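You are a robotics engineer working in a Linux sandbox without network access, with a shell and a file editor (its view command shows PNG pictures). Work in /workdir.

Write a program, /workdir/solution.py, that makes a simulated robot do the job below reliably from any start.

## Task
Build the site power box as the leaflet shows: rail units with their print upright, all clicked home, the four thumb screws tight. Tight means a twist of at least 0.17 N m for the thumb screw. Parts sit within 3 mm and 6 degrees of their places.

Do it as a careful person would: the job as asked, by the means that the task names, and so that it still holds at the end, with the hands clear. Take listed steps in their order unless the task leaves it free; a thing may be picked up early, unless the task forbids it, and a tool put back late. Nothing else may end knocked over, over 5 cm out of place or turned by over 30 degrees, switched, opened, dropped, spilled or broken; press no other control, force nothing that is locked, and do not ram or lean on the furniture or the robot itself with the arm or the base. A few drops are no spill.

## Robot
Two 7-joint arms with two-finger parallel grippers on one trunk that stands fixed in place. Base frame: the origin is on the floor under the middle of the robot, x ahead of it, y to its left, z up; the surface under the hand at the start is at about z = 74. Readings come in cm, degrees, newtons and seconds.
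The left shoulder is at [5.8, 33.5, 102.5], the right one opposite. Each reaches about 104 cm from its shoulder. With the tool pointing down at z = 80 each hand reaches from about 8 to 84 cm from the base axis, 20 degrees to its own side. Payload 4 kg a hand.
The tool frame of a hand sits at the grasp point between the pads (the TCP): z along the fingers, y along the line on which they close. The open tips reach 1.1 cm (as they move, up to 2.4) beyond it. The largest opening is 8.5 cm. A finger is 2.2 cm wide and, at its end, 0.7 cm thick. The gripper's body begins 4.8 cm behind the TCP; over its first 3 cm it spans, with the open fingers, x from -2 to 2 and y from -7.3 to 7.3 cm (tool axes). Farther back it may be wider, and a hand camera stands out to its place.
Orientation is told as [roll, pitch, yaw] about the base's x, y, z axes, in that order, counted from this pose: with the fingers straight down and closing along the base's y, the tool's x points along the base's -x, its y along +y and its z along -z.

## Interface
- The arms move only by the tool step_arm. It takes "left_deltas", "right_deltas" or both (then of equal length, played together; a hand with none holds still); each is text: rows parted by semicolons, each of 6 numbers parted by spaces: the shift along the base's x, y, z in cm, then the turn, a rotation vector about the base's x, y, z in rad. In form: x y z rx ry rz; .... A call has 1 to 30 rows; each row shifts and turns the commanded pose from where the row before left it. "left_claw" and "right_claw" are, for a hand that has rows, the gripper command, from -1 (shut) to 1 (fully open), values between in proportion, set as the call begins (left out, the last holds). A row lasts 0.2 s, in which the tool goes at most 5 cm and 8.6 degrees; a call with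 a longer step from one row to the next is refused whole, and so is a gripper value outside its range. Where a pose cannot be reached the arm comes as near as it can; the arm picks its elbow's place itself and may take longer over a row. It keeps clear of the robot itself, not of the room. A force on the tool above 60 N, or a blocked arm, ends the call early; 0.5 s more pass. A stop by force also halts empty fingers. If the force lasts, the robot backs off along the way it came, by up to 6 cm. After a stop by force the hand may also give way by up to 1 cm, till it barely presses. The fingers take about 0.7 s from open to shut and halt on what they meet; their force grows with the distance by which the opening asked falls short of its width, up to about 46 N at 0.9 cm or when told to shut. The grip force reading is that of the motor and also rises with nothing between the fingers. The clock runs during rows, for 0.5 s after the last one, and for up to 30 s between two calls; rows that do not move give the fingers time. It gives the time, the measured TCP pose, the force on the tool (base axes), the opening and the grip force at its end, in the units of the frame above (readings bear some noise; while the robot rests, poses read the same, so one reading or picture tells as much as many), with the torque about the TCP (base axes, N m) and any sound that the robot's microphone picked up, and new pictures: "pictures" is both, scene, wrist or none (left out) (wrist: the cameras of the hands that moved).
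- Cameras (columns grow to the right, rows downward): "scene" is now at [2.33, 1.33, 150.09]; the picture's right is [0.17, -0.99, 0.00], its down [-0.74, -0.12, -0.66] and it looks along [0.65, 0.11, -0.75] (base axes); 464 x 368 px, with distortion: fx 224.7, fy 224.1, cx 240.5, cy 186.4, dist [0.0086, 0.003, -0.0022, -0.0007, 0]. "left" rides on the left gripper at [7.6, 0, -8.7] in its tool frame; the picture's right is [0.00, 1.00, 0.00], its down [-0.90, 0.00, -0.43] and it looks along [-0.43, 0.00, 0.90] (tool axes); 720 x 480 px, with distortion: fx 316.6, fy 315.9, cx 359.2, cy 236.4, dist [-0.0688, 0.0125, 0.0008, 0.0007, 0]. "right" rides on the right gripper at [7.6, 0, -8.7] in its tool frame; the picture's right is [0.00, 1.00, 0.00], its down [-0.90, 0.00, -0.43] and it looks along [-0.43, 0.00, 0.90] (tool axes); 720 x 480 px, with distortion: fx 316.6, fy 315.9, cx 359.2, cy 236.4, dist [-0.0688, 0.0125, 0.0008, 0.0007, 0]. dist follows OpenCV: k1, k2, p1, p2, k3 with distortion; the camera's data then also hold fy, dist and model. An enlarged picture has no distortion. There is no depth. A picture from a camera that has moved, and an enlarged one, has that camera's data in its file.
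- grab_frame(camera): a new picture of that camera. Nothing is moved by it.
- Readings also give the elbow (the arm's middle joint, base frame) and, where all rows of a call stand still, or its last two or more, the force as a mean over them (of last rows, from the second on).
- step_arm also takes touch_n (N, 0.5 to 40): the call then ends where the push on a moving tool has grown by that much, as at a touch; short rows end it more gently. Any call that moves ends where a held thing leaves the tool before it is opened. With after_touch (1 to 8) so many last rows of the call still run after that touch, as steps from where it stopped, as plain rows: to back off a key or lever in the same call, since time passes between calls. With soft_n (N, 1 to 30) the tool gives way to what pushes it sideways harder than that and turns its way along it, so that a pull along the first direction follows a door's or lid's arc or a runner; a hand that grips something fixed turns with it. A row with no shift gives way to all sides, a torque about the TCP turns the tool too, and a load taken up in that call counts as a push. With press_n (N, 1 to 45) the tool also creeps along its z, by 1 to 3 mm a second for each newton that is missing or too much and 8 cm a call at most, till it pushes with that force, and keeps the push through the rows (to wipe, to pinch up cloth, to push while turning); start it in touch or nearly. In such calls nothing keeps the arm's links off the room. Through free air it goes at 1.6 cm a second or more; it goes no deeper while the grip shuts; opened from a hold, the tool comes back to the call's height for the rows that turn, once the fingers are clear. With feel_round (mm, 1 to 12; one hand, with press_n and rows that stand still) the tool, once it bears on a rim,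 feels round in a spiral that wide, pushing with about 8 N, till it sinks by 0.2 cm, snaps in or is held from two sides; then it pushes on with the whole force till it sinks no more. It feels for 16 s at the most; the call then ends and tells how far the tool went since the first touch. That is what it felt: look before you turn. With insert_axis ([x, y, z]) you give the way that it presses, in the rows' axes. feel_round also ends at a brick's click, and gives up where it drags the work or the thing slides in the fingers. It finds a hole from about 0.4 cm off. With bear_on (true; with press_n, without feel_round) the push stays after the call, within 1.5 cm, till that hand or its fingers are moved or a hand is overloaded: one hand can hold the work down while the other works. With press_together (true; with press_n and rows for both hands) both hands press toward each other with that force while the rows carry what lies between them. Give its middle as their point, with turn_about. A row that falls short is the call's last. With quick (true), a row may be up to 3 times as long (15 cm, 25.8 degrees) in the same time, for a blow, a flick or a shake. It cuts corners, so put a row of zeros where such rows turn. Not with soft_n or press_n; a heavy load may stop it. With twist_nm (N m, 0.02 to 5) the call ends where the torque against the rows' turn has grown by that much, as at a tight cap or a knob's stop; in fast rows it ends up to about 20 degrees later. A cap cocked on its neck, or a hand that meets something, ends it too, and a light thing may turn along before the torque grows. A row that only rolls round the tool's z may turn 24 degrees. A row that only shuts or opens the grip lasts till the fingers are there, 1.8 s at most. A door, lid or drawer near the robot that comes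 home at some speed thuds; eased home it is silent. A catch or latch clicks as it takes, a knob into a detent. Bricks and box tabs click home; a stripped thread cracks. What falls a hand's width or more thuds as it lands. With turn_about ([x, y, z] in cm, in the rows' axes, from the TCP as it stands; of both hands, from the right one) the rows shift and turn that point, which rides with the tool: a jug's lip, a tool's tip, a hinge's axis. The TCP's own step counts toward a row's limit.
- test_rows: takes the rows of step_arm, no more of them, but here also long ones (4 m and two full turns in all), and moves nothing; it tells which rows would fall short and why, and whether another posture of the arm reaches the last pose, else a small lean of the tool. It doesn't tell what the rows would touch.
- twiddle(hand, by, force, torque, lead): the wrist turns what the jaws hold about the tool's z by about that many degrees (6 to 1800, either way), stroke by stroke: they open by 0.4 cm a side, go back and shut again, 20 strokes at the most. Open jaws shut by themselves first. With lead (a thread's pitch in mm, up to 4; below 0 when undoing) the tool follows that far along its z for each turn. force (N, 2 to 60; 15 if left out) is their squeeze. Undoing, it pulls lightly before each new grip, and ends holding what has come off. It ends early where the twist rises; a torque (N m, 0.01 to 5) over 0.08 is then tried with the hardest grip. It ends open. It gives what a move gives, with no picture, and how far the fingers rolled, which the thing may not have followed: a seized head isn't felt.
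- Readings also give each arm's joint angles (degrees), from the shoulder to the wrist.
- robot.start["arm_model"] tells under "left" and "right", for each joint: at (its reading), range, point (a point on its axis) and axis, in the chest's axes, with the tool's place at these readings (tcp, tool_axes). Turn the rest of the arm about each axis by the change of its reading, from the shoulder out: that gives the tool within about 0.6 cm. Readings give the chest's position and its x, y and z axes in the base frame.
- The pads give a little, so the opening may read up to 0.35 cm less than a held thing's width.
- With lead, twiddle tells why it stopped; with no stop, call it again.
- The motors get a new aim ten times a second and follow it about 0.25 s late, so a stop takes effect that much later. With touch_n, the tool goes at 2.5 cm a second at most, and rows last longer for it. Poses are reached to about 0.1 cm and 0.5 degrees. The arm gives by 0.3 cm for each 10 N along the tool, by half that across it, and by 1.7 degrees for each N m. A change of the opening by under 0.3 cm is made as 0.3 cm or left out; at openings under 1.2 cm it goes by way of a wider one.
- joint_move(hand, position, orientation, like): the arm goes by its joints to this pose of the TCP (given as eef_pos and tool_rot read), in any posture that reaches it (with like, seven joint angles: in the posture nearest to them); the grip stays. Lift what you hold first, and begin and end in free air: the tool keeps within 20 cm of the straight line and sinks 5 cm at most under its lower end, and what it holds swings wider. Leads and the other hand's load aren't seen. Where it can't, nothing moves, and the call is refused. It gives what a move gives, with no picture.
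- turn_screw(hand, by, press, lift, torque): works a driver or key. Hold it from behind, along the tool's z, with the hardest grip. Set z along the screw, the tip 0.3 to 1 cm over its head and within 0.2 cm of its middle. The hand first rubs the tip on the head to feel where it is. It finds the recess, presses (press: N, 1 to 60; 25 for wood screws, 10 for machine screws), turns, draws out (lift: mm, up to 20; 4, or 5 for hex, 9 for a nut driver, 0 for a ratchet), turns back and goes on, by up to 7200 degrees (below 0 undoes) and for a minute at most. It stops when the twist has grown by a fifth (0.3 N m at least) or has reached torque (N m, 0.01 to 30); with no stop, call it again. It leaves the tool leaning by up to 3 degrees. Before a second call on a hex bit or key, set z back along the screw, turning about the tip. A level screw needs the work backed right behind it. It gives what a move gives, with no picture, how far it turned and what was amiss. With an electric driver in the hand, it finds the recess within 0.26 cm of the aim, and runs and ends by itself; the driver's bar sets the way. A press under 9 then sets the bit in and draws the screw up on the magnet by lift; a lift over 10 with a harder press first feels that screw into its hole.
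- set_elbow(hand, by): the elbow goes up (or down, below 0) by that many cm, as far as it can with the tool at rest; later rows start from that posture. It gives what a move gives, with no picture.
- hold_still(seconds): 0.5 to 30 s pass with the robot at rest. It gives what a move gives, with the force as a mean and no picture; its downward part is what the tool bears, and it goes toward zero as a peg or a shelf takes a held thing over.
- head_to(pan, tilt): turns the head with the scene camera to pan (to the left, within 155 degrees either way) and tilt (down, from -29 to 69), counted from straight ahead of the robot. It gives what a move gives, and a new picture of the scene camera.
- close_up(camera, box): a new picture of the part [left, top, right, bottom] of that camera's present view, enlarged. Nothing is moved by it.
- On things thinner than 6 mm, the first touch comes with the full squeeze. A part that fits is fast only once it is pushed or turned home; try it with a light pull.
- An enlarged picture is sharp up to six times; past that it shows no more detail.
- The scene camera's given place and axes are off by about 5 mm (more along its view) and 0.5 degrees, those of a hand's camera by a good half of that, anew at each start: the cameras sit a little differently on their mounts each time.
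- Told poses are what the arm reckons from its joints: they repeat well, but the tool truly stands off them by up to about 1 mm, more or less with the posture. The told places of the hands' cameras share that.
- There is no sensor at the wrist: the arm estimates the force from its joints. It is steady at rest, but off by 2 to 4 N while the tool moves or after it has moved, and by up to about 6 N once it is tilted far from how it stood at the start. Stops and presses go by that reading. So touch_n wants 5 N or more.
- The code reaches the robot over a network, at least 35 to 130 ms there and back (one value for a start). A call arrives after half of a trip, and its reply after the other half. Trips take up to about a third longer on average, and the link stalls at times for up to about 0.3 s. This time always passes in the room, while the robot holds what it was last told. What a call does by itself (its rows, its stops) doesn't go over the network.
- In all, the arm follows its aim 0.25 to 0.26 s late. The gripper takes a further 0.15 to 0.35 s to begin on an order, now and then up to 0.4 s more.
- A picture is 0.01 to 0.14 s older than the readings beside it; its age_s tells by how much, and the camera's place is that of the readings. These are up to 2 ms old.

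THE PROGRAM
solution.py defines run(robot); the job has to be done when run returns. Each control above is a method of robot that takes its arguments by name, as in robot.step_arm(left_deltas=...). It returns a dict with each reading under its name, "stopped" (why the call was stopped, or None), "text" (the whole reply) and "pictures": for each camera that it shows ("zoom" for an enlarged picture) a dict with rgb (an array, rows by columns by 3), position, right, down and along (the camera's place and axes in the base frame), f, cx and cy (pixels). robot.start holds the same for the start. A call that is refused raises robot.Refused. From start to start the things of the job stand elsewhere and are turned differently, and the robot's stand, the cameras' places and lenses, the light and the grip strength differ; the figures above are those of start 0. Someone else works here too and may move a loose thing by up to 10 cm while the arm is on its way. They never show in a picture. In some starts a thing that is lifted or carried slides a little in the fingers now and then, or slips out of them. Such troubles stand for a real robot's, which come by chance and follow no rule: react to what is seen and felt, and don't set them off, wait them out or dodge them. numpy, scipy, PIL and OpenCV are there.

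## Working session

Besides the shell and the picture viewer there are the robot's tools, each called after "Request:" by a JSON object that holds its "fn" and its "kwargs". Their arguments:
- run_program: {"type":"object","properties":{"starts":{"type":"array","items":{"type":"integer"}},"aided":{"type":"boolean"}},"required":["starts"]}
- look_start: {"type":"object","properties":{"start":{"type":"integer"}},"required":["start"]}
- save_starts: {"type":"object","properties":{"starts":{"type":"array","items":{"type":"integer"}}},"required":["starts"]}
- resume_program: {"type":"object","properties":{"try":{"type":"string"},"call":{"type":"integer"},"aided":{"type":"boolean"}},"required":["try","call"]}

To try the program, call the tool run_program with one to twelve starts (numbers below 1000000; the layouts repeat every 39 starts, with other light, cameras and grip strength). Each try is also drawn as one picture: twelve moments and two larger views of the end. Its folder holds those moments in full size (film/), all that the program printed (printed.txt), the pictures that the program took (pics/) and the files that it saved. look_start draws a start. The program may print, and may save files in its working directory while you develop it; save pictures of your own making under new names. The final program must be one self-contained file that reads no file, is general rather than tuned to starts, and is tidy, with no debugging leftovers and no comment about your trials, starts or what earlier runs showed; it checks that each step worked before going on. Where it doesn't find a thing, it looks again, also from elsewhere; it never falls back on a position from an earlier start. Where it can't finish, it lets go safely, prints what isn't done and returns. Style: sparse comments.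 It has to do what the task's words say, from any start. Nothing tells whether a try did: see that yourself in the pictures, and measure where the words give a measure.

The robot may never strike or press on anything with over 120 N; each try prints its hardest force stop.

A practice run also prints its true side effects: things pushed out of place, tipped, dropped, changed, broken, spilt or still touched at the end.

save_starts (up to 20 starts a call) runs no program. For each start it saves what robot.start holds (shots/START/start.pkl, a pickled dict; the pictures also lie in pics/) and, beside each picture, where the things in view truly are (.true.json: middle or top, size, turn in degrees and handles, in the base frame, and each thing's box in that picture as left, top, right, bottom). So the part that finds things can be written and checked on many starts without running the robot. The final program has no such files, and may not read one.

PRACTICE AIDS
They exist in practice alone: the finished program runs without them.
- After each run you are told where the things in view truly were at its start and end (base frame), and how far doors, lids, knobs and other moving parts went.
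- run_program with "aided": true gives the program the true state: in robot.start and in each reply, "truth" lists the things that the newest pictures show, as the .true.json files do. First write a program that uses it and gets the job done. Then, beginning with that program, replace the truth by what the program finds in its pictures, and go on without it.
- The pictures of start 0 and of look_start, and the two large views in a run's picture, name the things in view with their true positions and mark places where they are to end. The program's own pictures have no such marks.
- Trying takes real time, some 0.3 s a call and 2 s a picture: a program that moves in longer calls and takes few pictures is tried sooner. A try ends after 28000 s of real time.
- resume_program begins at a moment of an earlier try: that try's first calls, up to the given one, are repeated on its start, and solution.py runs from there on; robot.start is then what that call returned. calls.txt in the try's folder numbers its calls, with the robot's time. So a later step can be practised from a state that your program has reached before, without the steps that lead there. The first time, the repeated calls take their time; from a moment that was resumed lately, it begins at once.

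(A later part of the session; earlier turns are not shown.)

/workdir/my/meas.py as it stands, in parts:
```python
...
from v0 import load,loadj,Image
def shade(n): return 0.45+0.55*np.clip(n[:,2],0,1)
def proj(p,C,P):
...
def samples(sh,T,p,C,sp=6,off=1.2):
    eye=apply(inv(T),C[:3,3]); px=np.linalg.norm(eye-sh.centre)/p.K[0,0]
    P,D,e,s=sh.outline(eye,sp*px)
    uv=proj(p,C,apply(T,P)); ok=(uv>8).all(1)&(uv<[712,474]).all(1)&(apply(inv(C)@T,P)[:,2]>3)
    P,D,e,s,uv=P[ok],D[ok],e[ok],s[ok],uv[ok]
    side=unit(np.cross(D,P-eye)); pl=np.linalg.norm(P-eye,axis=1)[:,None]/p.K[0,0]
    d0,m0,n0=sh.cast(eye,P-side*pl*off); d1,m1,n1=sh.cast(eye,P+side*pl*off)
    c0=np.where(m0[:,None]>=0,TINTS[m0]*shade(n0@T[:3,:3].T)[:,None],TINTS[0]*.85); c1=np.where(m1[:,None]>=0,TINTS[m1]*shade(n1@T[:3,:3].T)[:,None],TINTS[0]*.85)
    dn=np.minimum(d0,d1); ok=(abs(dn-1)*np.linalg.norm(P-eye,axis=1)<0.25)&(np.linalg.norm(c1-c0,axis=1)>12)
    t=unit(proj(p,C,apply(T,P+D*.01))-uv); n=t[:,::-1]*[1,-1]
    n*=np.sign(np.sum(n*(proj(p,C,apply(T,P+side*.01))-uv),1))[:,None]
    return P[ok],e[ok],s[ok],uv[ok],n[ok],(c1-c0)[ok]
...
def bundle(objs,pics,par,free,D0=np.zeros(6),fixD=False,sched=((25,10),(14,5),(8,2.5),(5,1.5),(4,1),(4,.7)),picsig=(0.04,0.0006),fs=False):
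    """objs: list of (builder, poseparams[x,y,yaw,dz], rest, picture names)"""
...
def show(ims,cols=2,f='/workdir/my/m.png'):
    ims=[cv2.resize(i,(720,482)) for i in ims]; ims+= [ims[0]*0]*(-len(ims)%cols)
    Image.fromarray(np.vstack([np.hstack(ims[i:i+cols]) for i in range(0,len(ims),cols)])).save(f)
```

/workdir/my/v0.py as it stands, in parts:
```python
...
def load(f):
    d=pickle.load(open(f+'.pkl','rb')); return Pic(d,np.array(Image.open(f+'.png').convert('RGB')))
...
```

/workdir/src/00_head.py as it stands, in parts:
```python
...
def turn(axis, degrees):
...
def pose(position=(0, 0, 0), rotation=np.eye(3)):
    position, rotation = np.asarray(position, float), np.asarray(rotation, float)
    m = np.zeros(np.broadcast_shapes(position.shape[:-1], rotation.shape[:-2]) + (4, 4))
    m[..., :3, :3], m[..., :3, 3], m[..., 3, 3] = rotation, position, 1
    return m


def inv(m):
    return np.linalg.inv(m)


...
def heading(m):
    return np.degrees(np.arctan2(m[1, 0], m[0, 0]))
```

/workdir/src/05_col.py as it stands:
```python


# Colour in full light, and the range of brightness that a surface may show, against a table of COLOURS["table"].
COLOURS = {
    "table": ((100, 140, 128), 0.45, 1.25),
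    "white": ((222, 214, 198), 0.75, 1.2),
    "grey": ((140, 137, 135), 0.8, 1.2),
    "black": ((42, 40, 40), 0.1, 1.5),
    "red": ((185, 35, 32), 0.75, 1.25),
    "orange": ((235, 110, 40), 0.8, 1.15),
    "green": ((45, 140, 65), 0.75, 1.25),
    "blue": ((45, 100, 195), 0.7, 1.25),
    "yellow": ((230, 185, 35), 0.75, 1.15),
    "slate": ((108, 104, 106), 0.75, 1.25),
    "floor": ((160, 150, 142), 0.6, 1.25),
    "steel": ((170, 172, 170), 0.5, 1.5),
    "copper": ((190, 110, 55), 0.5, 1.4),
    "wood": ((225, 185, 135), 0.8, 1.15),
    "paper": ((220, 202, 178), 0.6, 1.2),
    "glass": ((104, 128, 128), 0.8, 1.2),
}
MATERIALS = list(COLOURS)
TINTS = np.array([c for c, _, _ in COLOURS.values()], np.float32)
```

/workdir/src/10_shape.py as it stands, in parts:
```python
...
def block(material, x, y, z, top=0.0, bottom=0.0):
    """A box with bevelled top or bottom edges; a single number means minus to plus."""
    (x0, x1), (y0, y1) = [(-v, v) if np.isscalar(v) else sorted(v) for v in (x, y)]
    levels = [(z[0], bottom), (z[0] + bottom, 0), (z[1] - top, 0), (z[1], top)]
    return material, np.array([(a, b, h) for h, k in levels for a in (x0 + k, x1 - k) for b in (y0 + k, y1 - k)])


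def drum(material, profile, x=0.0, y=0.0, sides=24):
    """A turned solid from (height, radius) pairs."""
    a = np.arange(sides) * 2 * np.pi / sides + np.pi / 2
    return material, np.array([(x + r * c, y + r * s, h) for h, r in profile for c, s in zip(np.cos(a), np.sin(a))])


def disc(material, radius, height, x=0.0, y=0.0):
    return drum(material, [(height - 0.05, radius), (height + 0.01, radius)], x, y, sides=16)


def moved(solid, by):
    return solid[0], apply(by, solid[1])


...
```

View /workdir/my/m.png

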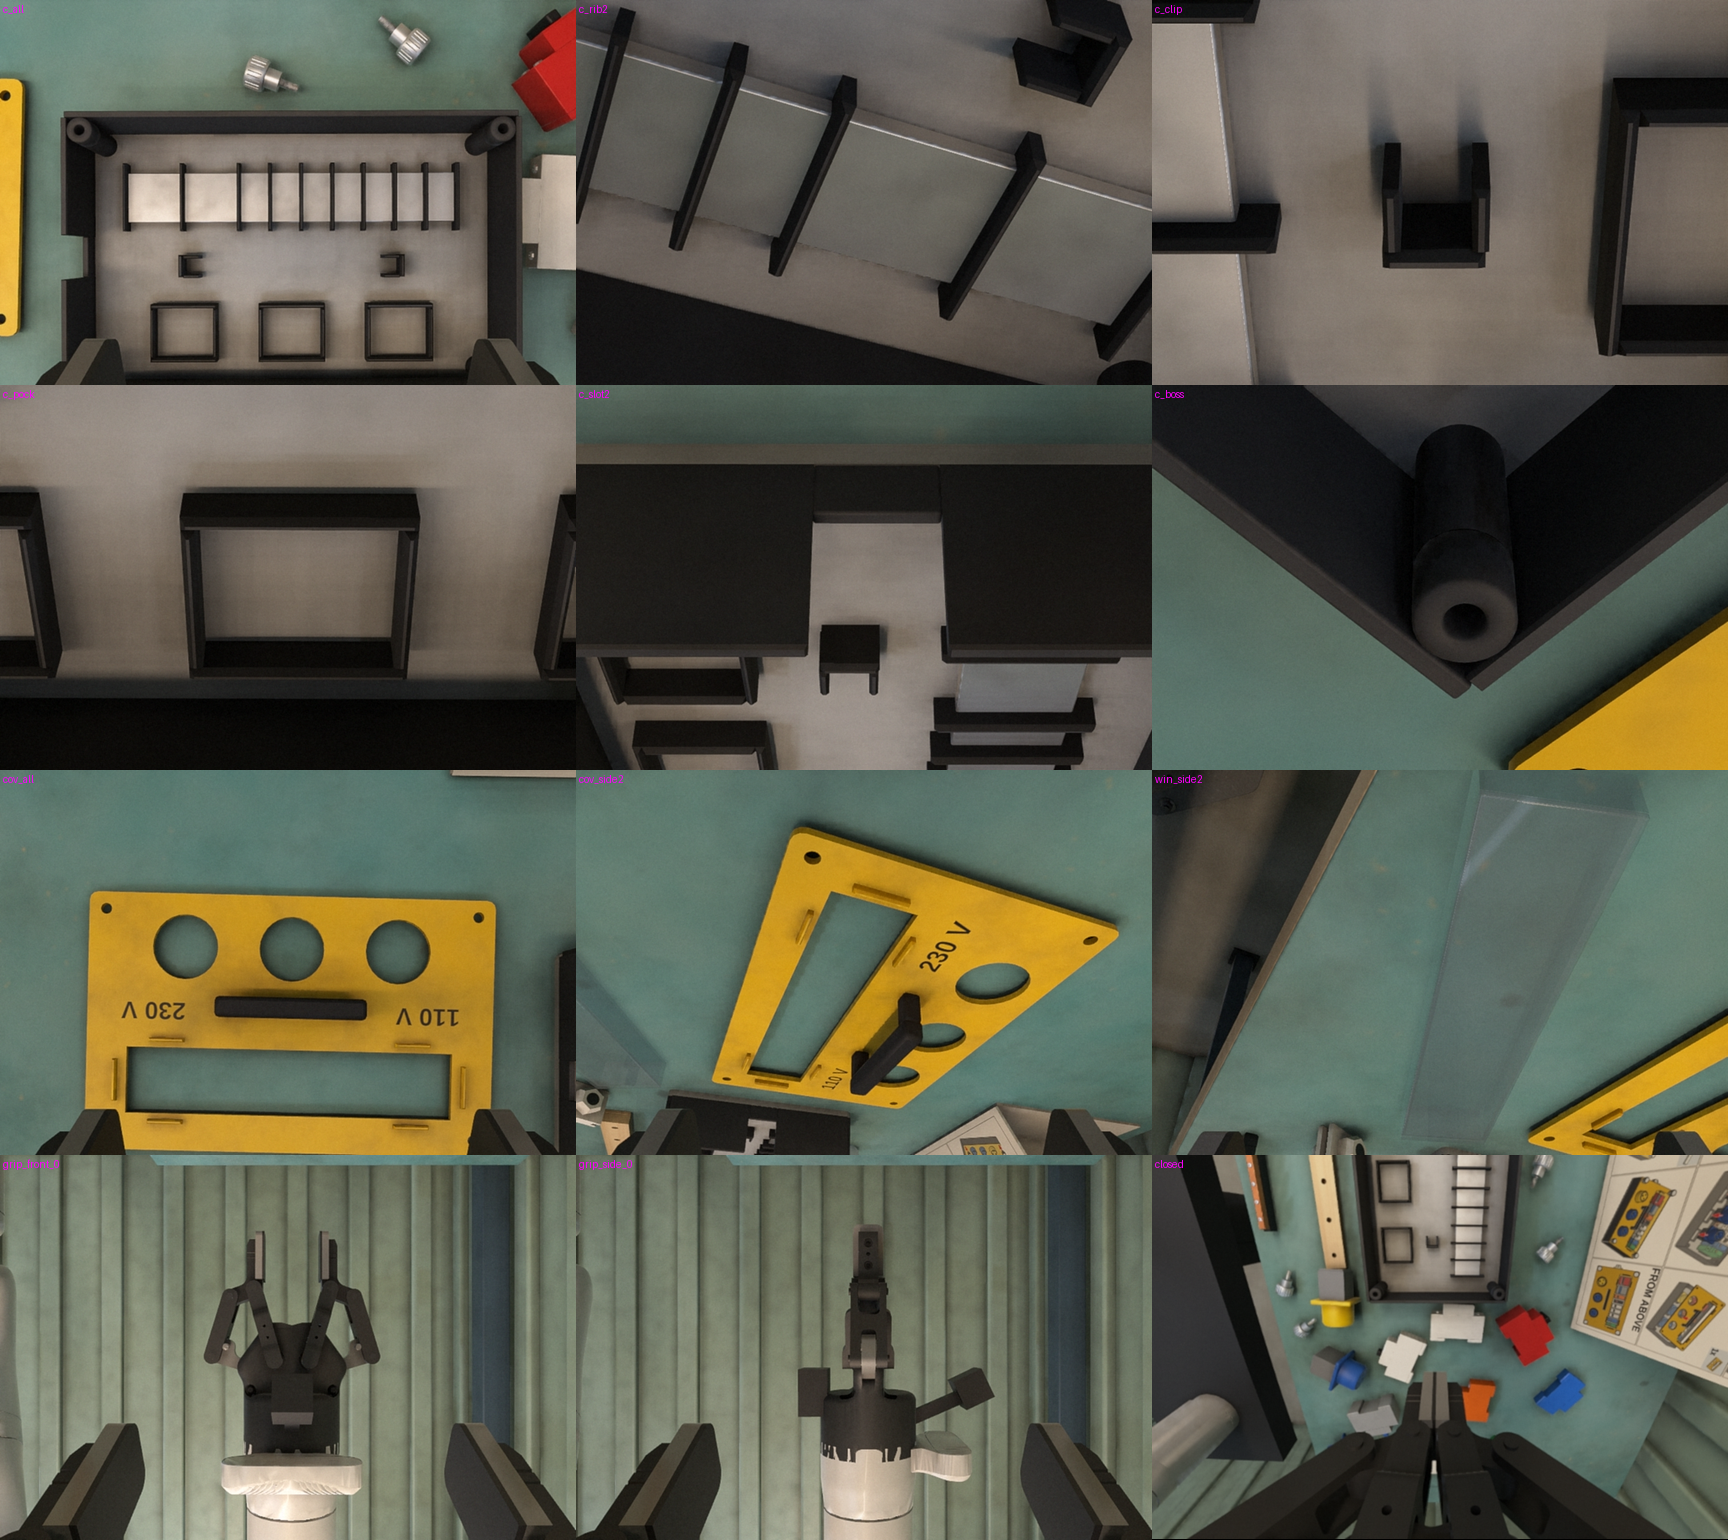

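View /workdir/my/m2.png

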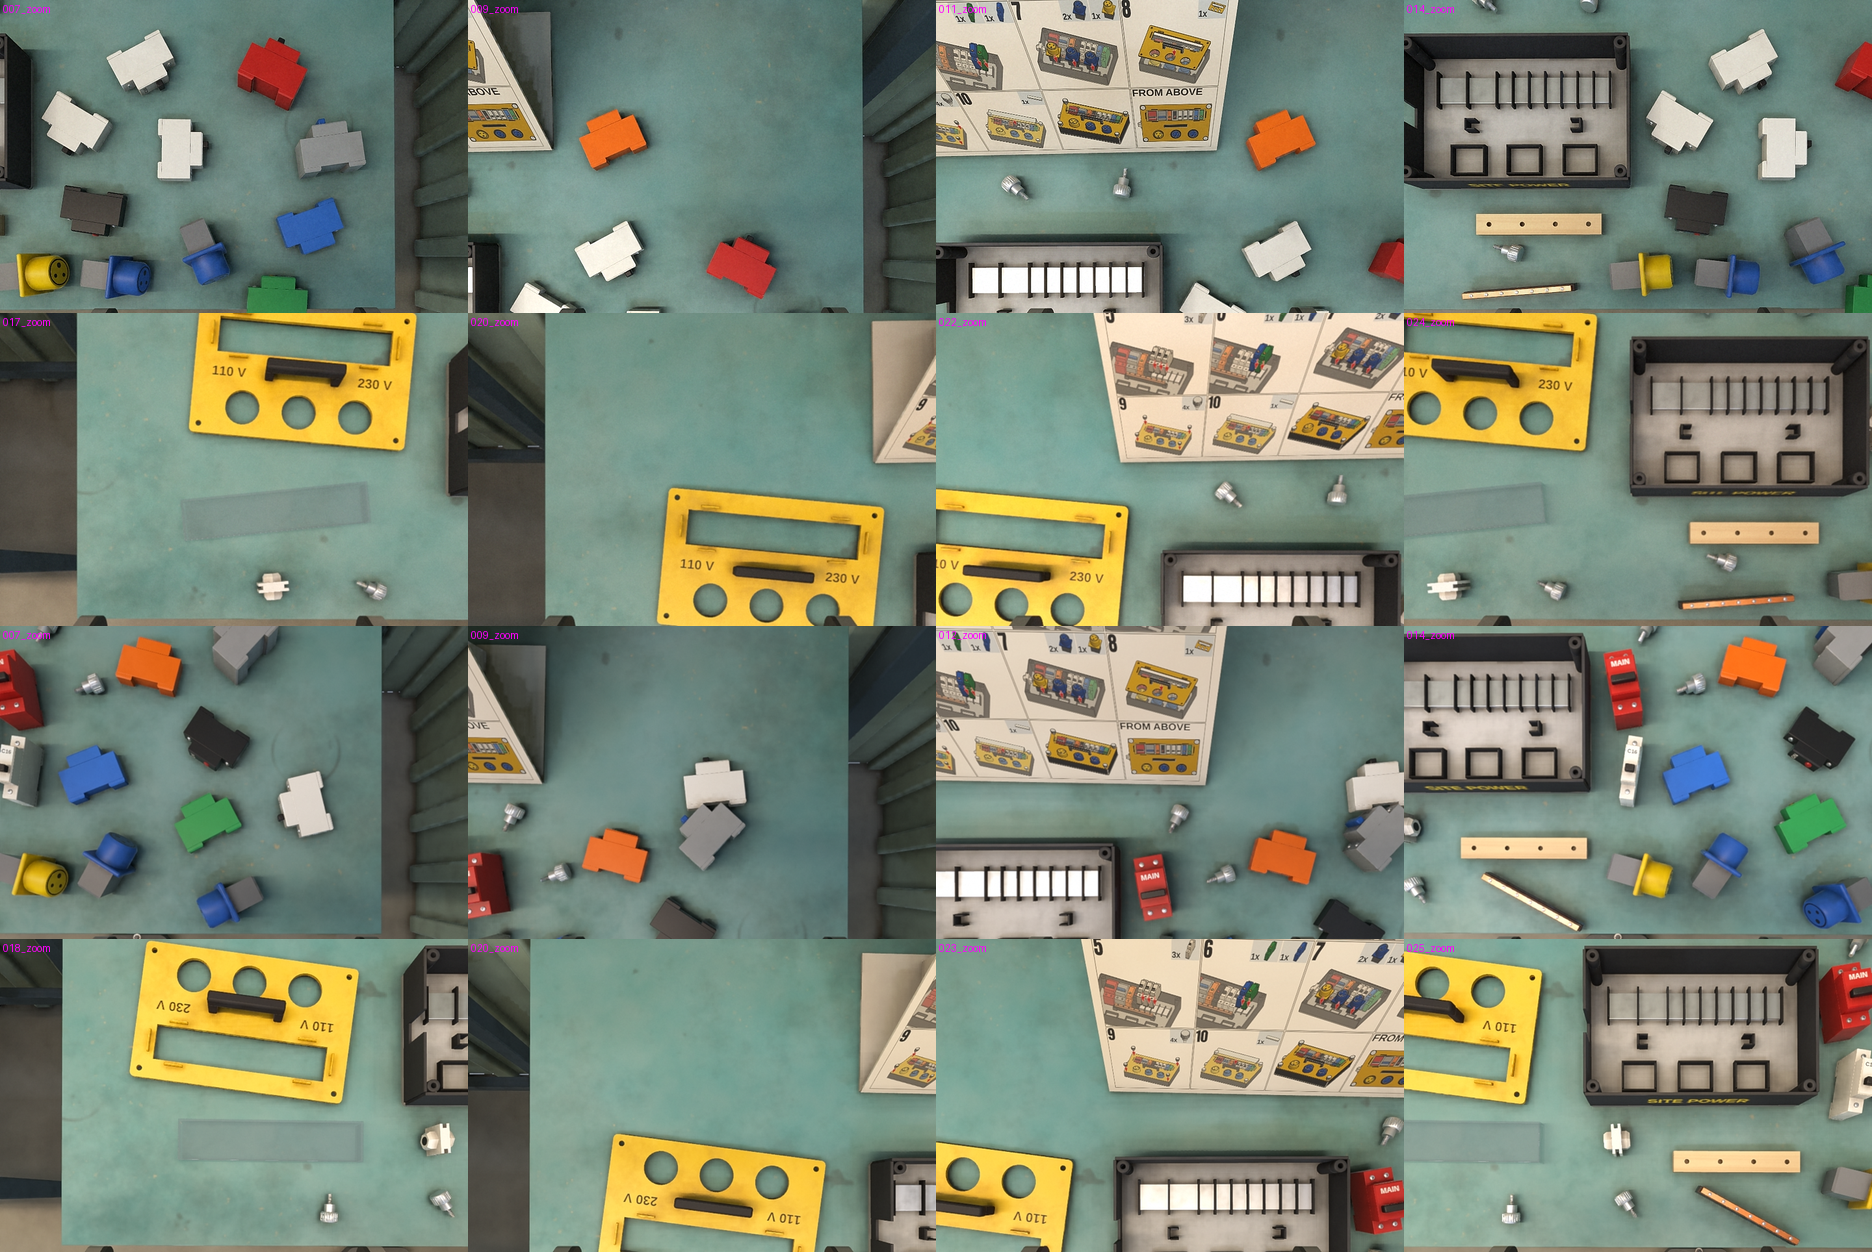

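```bash
cd /workdir/my && cat > m1.py <<'EOF'
from meas import *
def case(p):
    g=type('P',(),p); f=g.fl; s=[block('floor',g.a,g.b,(0,f))]
    H=g.H; a,b=g.a,g.b; t=g.t
    s+=[block('black',a,(b-t,b),(f,H)),block('black',a,(-b,-b+t),(f,H)),block('black',(a-t,a),b,(f,H)),block('black',(-a,-a+t),(g.s1,b),(f,H)),block('black',(-a,-a+t),(-b,g.s0),(f,H)),block('black',(-a,-a+t),(g.s0,g.s1),(f,g.sz))]
    for x in(-1,1):
        for y in(-1,1): s+=[drum('black',[(f,g.br),(H,g.br)],x*g.bx,y*g.by)]
    s+=[block('steel',(g.r0,g.r0+2*g.p2+7*g.p1),(g.ry-g.rw,g.ry+g.rw),(f,g.rz))]
    for x in g.r0+np.r_[0,g.p2,2*g.p2+g.p1*np.arange(8)]: s+=[block('black',(x-g.rt,x+g.rt),(g.ry-g.rl,g.ry+g.rl),(f,g.rh),top=.08)]
    for x in(-g.px,0,g.px):
        for k in(-1,1): s+=[block('black',(x+k*g.pa,x+k*(g.pa+g.pt)),(g.py-g.pb-g.pt,g.py+g.pb+g.pt),(f,g.ph),top=.08),block('black',(x-g.pa-g.pt,x+g.pa+g.pt),(g.py+k*g.pb,g.py+k*(g.pb+g.pt)),(f,g.ph),top=.08)]
    for k in(-1,1):
        s+=[block('black',(g.cx+k*g.c1,g.cx+k*(g.c1+g.ct)),(g.cy-g.cw-g.ct,g.cy+g.cw+g.ct),(f,g.ch),top=.08)]
        for j in(-1,1): s+=[block('black',(g.cx+k*g.c0,g.cx+k*(g.c1+.1)),(g.cy+j*g.cw,g.cy+j*(g.cw+g.ct)),(f,g.ch),top=.08)]
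    return s
cp=dict(fl=.4,H=5.4,a=14.5,b=9.2,t=.35,s0=-1.4,s1=1.4,sz=2.0,br=.8,bx=13.3,by=8.0,r0=-11.7,p2=4.0,p1=2.2,ry=4.2,rw=1.75,rz=1.0,rt=.15,rl=2.4,rh=1.5,px=7.6,pa=2.1,pb=1.8,pt=.3,py=-5.4,ph=1.5,cx=0,c1=7.6,c0=6.4,ct=.3,cy=-.7,cw=.55,ch=1.9)
def cover(p):
    g=type('P',(),p); r=g.kr
    pl=np.vstack([drum('yellow',[(g.k0,r),(g.k1,r)],x*(g.ka-r),y*(g.kb-r),16)[1] for x in(-1,1) for y in(-1,1)])
    s=[('yellow',pl),block(None,g.wa,(g.wy-g.wb,g.wy+g.wb),(g.k0-.01,g.k1+.01))]
    s+=[drum(None,[(g.k0-.01,g.orr),(g.k1+.01,g.orr)],x,g.oy) for x in(-g.ox,0,g.ox)]
    s+=[disc('black',g.hr,g.k1,x*g.hx,y*g.hy) for x in(-1,1) for y in(-1,1)]
    s+=[block('black',g.ga,(g.gy-g.gb,g.gy+g.gb),(g.g0,g.g1),top=.1,bottom=.1)]+[block('black',(k*g.gi,k*g.ga),(g.gy-g.gb,g.gy+g.gb),(g.k1,g.g0+.3)) for k in(-1,1)]
    for k in(-1,1):
        s+=[block('yellow',(k*g.e0,k*(g.e0+g.et)),(g.wy-g.el,g.wy+g.el),(g.k1,g.eh),top=.08)]
        for j in(-1,1): s+=[block('yellow',(k*g.f0,k*g.f1),(g.wy+j*g.fy,g.wy+j*(g.fy+g.et)),(g.k1,g.eh),top=.08)]
    return s
kp=dict(kr=.7,k0=.5,k1=.9,ka=14.5,kb=9.2,wa=11.65,wy=4.2,wb=2.35,orr=2.3,ox=7.6,oy=-5.4,hr=.35,hx=13.3,hy=8.0,ga=5,gy=-1.1,gb=.65,g0=3.1,g1=4.3,gi=4,e0=12.25,et=.3,el=1.5,eh=1.4,f0=7.5,f1=10,fy=2.75)
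def strip(p):
    g=type('P',(),p); return [block('wood',g.sa,g.sb,(0,g.sh))]+[disc('black',g.sr,g.sh,x*g.sp) for x in(-1.5,-.5,.5,1.5)]
sp=dict(sa=8.5,sb=1.4,sh=1.4,sr=.33,sp=4.5)
if __name__=='__main__':
    import meas; meas.MINC=30
    d='/workdir/runs/007_start29/'
    cn='c_all c_all2 c_all3 c_t0 c_t1 c_t2 c_t3 c_slot c_slot2 c_rib c_rib2 c_pock c_clip c_boss'.split(); kn='cov_all cov_side2 win_all win_side c_slot c_all2 c_all3'.split(); sn='strip strip2 c_all2 c_all3'.split()
    pics={n:load(d+n) for n in cn+kn+sn}; par={**cp,**kp,**sp}
    O=[(case,[50,5,-90,0],np.eye(4),cn),(cover,[53.9,38.9,89,0],np.eye(4),kn),(strip,[36,3.8,-90,0],np.eye(4),sn)]
    pp,D,Cs,Ts,draw=bundle(O,pics,par,[],sched=((35,16),(25,10),(20,7),(14,5)),D0=np.array([-.15,-.2,-.57,0,0,0]))
    O=[(o[0],[T[0,3],T[1,3],heading(T),0],o[2],o[3]) for o,T in zip(O,Ts)]
    pp,D,Cs,Ts,draw=bundle(O,pics,par,list(par),sched=((20,7),(14,5),(8,2.5),(5,1.5),(4,1),(4,.7)),fs=True,D0=D)
    import pickle; pickle.dump((pp,D,Cs,Ts),open('/workdir/my/m1.pkl','wb'))
    show([draw(n) for n in ['c_pock','c_rib2','c_clip','c_slot2','cov_side2','strip2']])
EOF
sed -i 's/(np.linalg.norm(c1-c0,axis=1)>12)/(np.linalg.norm(c1-c0,axis=1)>MINC)/; s/^def shade/MINC=12\ndef shade/' meas.py && time python m1.py
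```

```text
inl 0.88 rms 3.14
D [-0.173 -0.034 -0.505] [ 0.187  0.021 -0.015] f 0.0 picrms [0.0121 0.0205 0.0155 0.0001 0.0001 0.    ]
poses [[50.06, 5.0, -89.97, 0.05], [53.98, 38.99, 88.6, -0.03], [35.86, 2.99, -90.04, -0.0]]

inl 0.76 rms 0.44
D [-0.168 -0.073 -0.467] [0.051 0.024 0.009] f -0.00093 picrms [0.0181 0.0273 0.0181 0.0003 0.0002 0.0003]
poses [[50.04, 5.01, -89.99, -0.05], [53.96, 38.95, 88.55, -0.01], [35.88, 2.98, -90.0, -0.11]]
fl=0.649 H=5.434 a=14.521 b=9.216 t=0.370 s0=-1.398 s1=1.401 sz=2.036 br=0.798 bx=13.340 by=8.018 r0=-11.728 p2=4.012 p1=2.204 ry=4.207 rw=1.730 rz=1.127 rt=0.148 rl=2.400 rh=1.699 px=7.627 pa=2.050 pb=1.746 pt=0.307 py=-5.409 ph=1.625 cx=-0.001 c1=7.660 c0=6.424 ct=0.253 cy=-0.695 cw=0.549 ch=2.004 kr=0.674? k0=0.164? k1=0.930? ka=14.527 kb=9.230 wa=11.649 wy=4.203 wb=2.376 orr=2.316 ox=7.608 oy=-5.405 hr=0.370 hx=13.307 hy=8.015 ga=4.742? gy=-1.097 gb=0.678 g0=3.046? g1=4.285? gi=4.110? e0=12.260 et=0.298 el=1.498 eh=1.421? f0=7.503? f1=9.996 fy=2.771 sa=8.452 sb=1.402 sh=1.732? sr=0.322 sp=4.472
real	0m13.959s
user	0m20.693s
sys	0m0.252s
```

View /workdir/my/m.png

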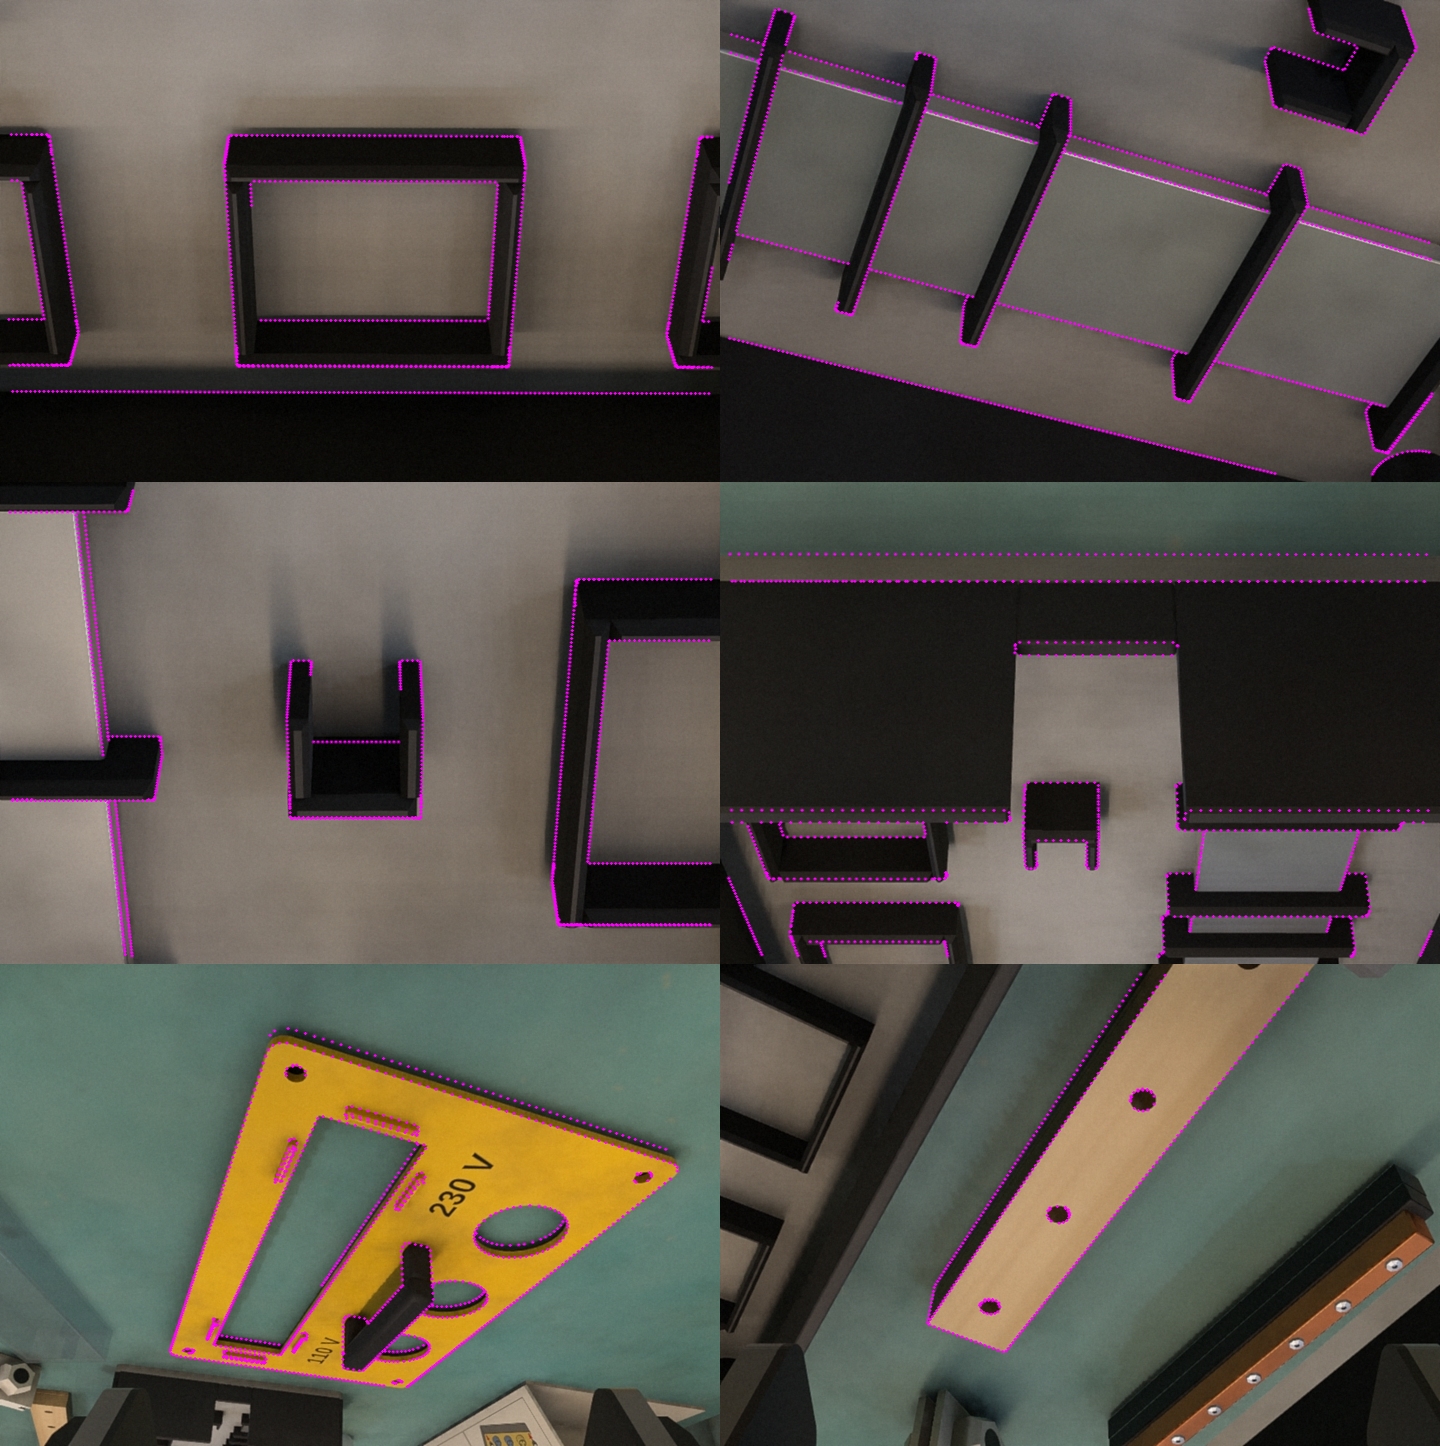

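```bash
cd /workdir
cat shots/0/pics/*scene*.true.json | python -c "
import json,sys
d=json.load(sys.stdin)
for t in (d if isinstance(d,list) else d['things']): print(t)
" | cut -c1-330; python - <<'EOF'
import pickle
for n in 'mcb_top mcb_front mcb_back surge_top out_top yel_side gland_top gland_side gland_side2 bus_side bus_top win_side case_side cover_side'.split():
    d=pickle.load(open('/workdir/runs/005_start0/%s.pkl'%n,'rb')); print(n,[round(x,1) for x in d['position']],[round(x,2) for x in d['along']],round(d['f']))
EOF
```

```text
{'name': 'power box case', 'centre': [70.0, 15.0, 76.7], 'size': [29.0, 18.4, 5.4], 'yaw': -90.0, 'tilt': 0, 'foot_top_z': [74.0, 79.4], 'box': [198, 158, 270, 202]}
{'name': 'copper busbar', 'centre': [52.7, 13.7, 75.4], 'size': [15.0, 1.0, 2.8], 'yaw': 83.0, 'tilt': 0, 'foot_top_z': [74.0, 76.8], 'box': [213, 204, 250, 218]}
{'name': 'cable gland', 'centre': [52.0, 28.7, 75.7], 'size': [3.4, 3.8, 3.4], 'yaw': 169.0, 'tilt': 0, 'foot_top_z': [74.0, 77.4], 'box': [189, 203, 200, 212]}
{'name': 'power box cover', 'centre': [86.4, 46.8, 76.2], 'size': [29.0, 18.4, 4.3], 'yaw': -172.0, 'tilt': 0, 'foot_top_z': [74.0, 78.3], 'box': [156, 134, 203, 171]}
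{'name': 'main switch', 'centre': [74.4, -8.1, 75.8], 'size': [3.6, 8.0, 6.8], 'yaw': -46.0, 'tilt': 90, 'foot_top_z': [74.0, 77.6], 'box': [276, 170, 296, 190]}
{'name': 'earth leakage trip', 'centre': [83.4, 14.9, 75.8], 'size': [3.6, 8.0, 6.8], 'yaw': 1.0, 'tilt': 90, 'foot_top_z': [74.0, 77.6], 'box': [232, 153, 250, 161]}
{'name': 'surge arrester', 'centre': [58.8, -15.2, 74.9], 'size': [1.8, 8.0, 6.0], 'yaw': -180.0, 'tilt': 90, 'foot_top_z': [74.0, 75.8], 'box': [293, 202, 314, 218]}
{'name': 'supply lamp', 'centre': [87.0, -31.3, 74.9], 'size': [1.8, 8.0, 6.0], 'yaw': -43.0, 'tilt': 90, 'foot_top_z': [74.0, 75.8]}
{'name': 'circuit breaker', 'centre': [66.1, -14.2, 74.9], 'size': [1.8, 8.0, 6.8], 'yaw': 6.0, 'tilt': 90, 'foot_top_z': [74.0, 75.8], 'box': [291, 189, 311, 204]}
{'name': 'circuit breaker', 'centre': [48.6, -26.8, 74.9], 'size': [1.8, 8.0, 6.8], 'yaw': -5.0, 'tilt': 90, 'foot_top_z': [74.0, 75.8], 'box': [323, 227, 348, 248]}
{'name': 'circuit breaker', 'centre': [88.4, -20.2, 74.9], 'size': [1.8, 8.0, 6.8], 'yaw': -143.0, 'tilt': 90, 'foot_top_z': [74.0, 75.8]}
{'name': 'neutral block', 'centre': [62.3, -23.8, 77.0], 'size': [1.8, 8.0, 6.0], 'yaw': -72.0, 'tilt': 0, 'foot_top_z': [74.0, 80.0], 'box': [318, 193, 333, 215]}
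{'name': 'earth block', 'centre': [73.4, -28.8, 74.9], 'size': [1.8, 8.0, 6.0], 'yaw': 176.0, 'tilt': 90, 'foot_top_z': [74.0, 75.8], 'box': [324, 180, 344, 195]}
{'name': 'yellow site outlet', 'centre': [59.1, -4.9, 77.9], 'size': [5.4, 5.4, 7.8], 'yaw': -75.0, 'tilt': 0, 'foot_top_z': [74.0, 81.8], 'box': [271, 192, 287, 210]}
{'name': 'blue site outlet', 'centre': [50.2, -11.9, 76.6], 'size': [5.4, 5.4, 7.8], 'yaw': 9.0, 'tilt': 80, 'foot_top_z': [73.3, 80.0], 'box': [287, 213, 304, 236]}
{'name': 'blue site outlet', 'centre': [56.6, -35.8, 76.6], 'size': [5.4, 5.4, 7.8], 'yaw': 2.0, 'tilt': 80, 'foot_top_z': [73.3, 80.0], 'box': [349, 209, 368, 231]}
mcb_top [np.float64(48.6), np.float64(-26.7), np.float64(97.8)] [np.float64(-0.0), np.float64(-0.0), np.float64(-1.0)] 1255
mcb_front [np.float64(65.5), np.float64(-26.6), np.float64(89.0)] [np.float64(-0.77), np.float64(-0.0), np.float64(-0.64)] 1255
mcb_back [np.float64(31.7), np.float64(-26.7), np.float64(89.0)] [np.float64(0.77), np.float64(-0.0), np.float64(-0.64)] 1255
surge_top [np.float64(58.8), np.float64(-15.1), np.float64(97.7)] [np.float64(-0.0), np.float64(-0.0), np.float64(-1.0)] 1255
out_top [np.float64(50.2), np.float64(-11.8), np.float64(99.0)] [np.float64(-0.0), np.float64(-0.0), np.float64(-1.0)] 1073
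yel_side [np.float64(45.2), np.float64(-18.8), np.float64(91.6)] [np.float64(0.58), np.float64(0.58), np.float64(-0.57)] 1073
gland_top [np.float64(51.9), np.float64(28.8), np.float64(95.9)] [np.float64(0.0), np.float64(0.0), np.float64(-1.0)] 1680
gland_side [np.float64(35.6), np.float64(28.7), np.float64(87.4)] [np.float64(0.82), np.float64(0.0), np.float64(-0.57)] 1680
gland_side2 [np.float64(52.0), np.float64(45.2), np.float64(87.4)] [np.float64(-0.0), np.float64(-0.82), np.float64(-0.58)] 1680
bus_side [np.float64(34.6), np.float64(13.8), np.float64(88.0)] [np.float64(0.82), np.float64(-0.0), np.float64(-0.57)] 828
bus_top [np.float64(53.9), np.float64(13.7), np.float64(97.4)] [np.float64(-0.0), np.float64(0.0), np.float64(-1.0)] 742
win_side [np.float64(37.1), np.float64(50.1), np.float64(94.7)] [np.float64(0.71), np.float64(-0.0), np.float64(-0.7)] 672
case_side [np.float64(59.3), np.float64(33.4), np.float64(100.2)] [np.float64(0.32), np.float64(-0.55), np.float64(-0.77)] 613
cover_side [np.float64(59.5), np.float64(46.8), np.float64(101.7)] [np.float64(0.71), np.float64(-0.0), np.float64(-0.71)] 672
```

```bash
cd /workdir/my && cat > m2.py <<'EOF'
from meas import *
import sys
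def unit_(mat,lever):
  def f(p):
    g=type('P',(),p); w=g.w
    s=[block(mat,w,g.L,(g.z0,g.z1)),block(mat,g.nw,g.nl,(g.z1,g.z2),top=g.nc)]
    for k in(-1,1): s+=[block(mat,w,(k*g.f0,k*g.L),(0,g.z0),bottom=g.fc),drum('steel',[(g.z1,g.tr),(g.z1+g.th,g.tr*.8)],0,k*g.ty,8)]
    if lever: s+=[block('black',g.lw,(g.l0,g.l1),(g.z2,g.lz),top=.1)]
    return s
  return f
up=dict(w=.9,L=4,z0=.55,z1=4.4,nw=.9,nl=2.25,z2=6,nc=.15,f0=1.77,fc=.15,tr=.35,th=.12,ty=3,lw=.6,l0=-1.1,l1=-.25,lz=6.8)
def outlet(mat):
  def f(p):
    g=type('P',(),p); r=g.ofr
    pl=np.vstack([drum(mat,[(g.of0,r-.08),(g.of0+.08,r),(g.of1-.08,r),(g.of1,r-.08)],x*(g.ofa-r),y*(g.ofa-r),8)[1] for x in(-1,1) for y in(-1,1)])
    return [block('slate',g.oa,g.ob,(0,g.of0),bottom=g.oc),(mat,pl),drum(mat,[(g.of1,g.orr),(g.oh-g.ok,g.orr),(g.oh,g.orr-g.ok2)],sides=48),
      disc('black',g.bigr,g.oh,0,g.bigy),disc('black',g.smr,g.oh,g.smx,g.smy),disc('black',g.smr,g.oh,-g.smx,g.smy)]
  return f
op=dict(oa=2,ob=1.7,oc=.2,of0=4.2,of1=4.7,ofa=2.7,ofr=.25,orr=2.15,oh=7.8,ok=.25,ok2=.2,bigr=.38,bigy=-.9,smr=.27,smx=.75,smy=.5)
def gland(p):
    g=type('P',(),p); s=[block('white',(k*g.gi,k*g.go),g.gw,(0,g.gh)) for k in(-1,1)]+[block('white',g.gi,g.gc,(g.gz,g.gh))]
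    for k in(-1,1):
        s+=[moved(drum('white',[(g.go,g.nr),(g.nl_-g.nk,g.nr),(g.nl_,g.nr-g.nk2)],sides=6),pose([0,0,g.nz],turn('y',90*k)@turn('z',90))),moved(disc('black',g.dr,g.nl_),pose([0,0,g.nz],turn('y',90*k)))]
    return s
gp=dict(gi=.23,go=.55,gw=1.9,gh=3.4,gc=1.35,gz=0.,nr=1.2,nl_=1.7,nk=.3,nk2=.3,nz=1.7,dr=.58)
def bus(p):
    g=type('P',(),p); return [block('black',g.ba,g.bb,(0,g.bz)),block('copper',g.ca,g.cb,(g.bz,g.cz))]+[disc('steel',.25,g.cz+.08,g.bp*k) for k in range(-3,4)]
bp=dict(ba=7.5,bb=.5,bz=2,ca=7.3,cb=.42,cz=2.8,bp=2.05)
d='/workdir/runs/005_start0/'
def lie(c,yaw,R,h):
    M=pose([0,0,h],R)@pose(-np.array(c,float)); return M
if __name__=='__main__':
  if sys.argv[1]=='r':
    pics={n:load(d+n) for n in 'mcb_top mcb_front mcb_back surge_top out_top yel_side'.split()}; par={**up,**op}
    O=[(unit_('white',1),[48.6,-26.8,-5,0],lie([0,0,3.4],0,turn('y',90)@turn('z',180)@turn('x',0),.9),['mcb_top','mcb_front','mcb_back']),
       (unit_('orange',0),[58.8,-15.2,180,0],lie([0,0,3.0],0,turn('y',90),.9),['surge_top']),
       (outlet('yellow'),[59.1,-4.9,-75,0],np.eye(4),['yel_side']),
       (outlet('blue'),[50.2,-11.9,9,0],lambda p:lie([0,0,3.9],0,turn('y',p['ot'])@turn('z',90),p['oz']),['out_top'])]
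    par.update(ot=80,oz=2.6)
    if len(sys.argv)>2: O[0]=(O[0][0],[48.6,-26.8,175,0],lie([0,0,3.4],0,turn('y',90)@turn('z',int(sys.argv[2])),.9),O[0][3])
    pp,D,Cs,Ts,draw=bundle(O,pics,par,[],sched=((45,20),(35,16),(25,10),(20,7),(14,5)))
    O=[(o[0],[*(T@inv(o[2](par) if callable(o[2]) else o[2]))[:2,3],heading(T@inv(o[2](par) if callable(o[2]) else o[2])),0],o[2],o[3]) for o,T in zip(O,Ts)]
    pp,D,Cs,Ts,draw=bundle(O,pics,par,[k for k in par if k not in('w','L','z2','oh')],sched=((25,10),(20,7),(14,5),(8,2.5),(5,1.5),(4,1),(4,.7)),D0=D)
    show([draw(n) for n in pics])
  else:
    pics={n:load(d+n) for n in 'gland_top gland_side gland_side2 bus_side bus_top'.split()}; par={**gp,**bp}
    O=[(gland,[52,28.7,169,0],np.eye(4),['gland_top','gland_side','gland_side2']),(bus,[52.7,13.7,83,0],np.eye(4),['bus_side','bus_top'])]
    pp,D,Cs,Ts,draw=bundle(O,pics,par,[],sched=((45,20),(35,16),(25,10),(20,7),(14,5)))
    O=[(o[0],[T[0,3],T[1,3],heading(T),0],o[2],o[3]) for o,T in zip(O,Ts)]
    pp,D,Cs,Ts,draw=bundle(O,pics,par,[k for k in par if k not in('gh','gw','ba')],sched=((25,10),(20,7),(14,5),(8,2.5),(5,1.5),(4,1),(4,.7)),D0=D)
    show([draw(n) for n in pics],f='/workdir/my/m2.png')
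EOF
python m2.py r 0; python m2.py l
```

```text
inl 0.56 rms 4.15
D [-0.107  0.285 -0.664] [ 0.152 -0.097  0.055] f -0.0 picrms [0.0044 0.0175 0.006  0.0001 0.     0.    ]
poses [[48.11, -26.68, 174.85, -0.05], [58.79, -15.11, 179.85, 0.01], [58.8, -5.08, -75.12, 0.01], [50.19, -11.83, 8.35, -0.02]]

inl 0.38 rms 0.52
D [-0.095 -0.204 -0.667] [-1.116 -0.113 -0.157] f 0.0 picrms [0.0032 0.0489 0.0301 0.0003 0.     0.    ]
poses [[48.16, -26.67, 174.51, -0.02], [58.8, -15.1, 180.12, 0.03], [59.03, -4.8, -74.78, -0.06], [50.41, -11.82, 8.61, 0.0]]
z0=0.538 z1=4.400 nw=0.805 nl=2.266 nc=0.000 f0=1.807 fc=-0.002 tr=0.701 th=0.080 ty=2.908? lw=0.541 l0=-1.142? l1=-0.251? lz=6.825 oa=2.106 ob=1.561 oc=0.111 of0=4.017 of1=4.379 ofa=2.687 ofr=0.073 orr=2.017 ok=0.027 ok2=0.200? bigr=0.361 bigy=-0.906? smr=0.267 smx=0.772 smy=0.469? ot=80.046? oz=2.622?
inl 0.78 rms 4.08
D [ 0.207 -0.134  0.012] [-0.028  0.01  -0.092] f -0.0 picrms [0.0107 0.0258 0.0105 0.0001 0.     0.    ]
poses [[51.99, 28.81, 169.07, 0.02], [52.78, 13.76, 83.02, -0.06]]

inl 0.64 rms 0.56
D [ 0.196 -0.153  0.017] [-0.008  0.02   0.141] f -0.0 picrms [0.0167 0.0252 0.0096 0.0001 0.0001 0.    ]
poses [[51.98, 28.8, 168.9, -0.01], [52.76, 13.72, 82.79, -0.01]]
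gi=0.254 go=0.605 gc=1.337 gz=0.035? nr=1.304 nl_=1.705 nk=0.030 nk2=0.317? nz=1.716 dr=0.609 bb=0.486 bz=1.778 ca=7.220 cb=0.331 cz=2.707 bp=2.008
```

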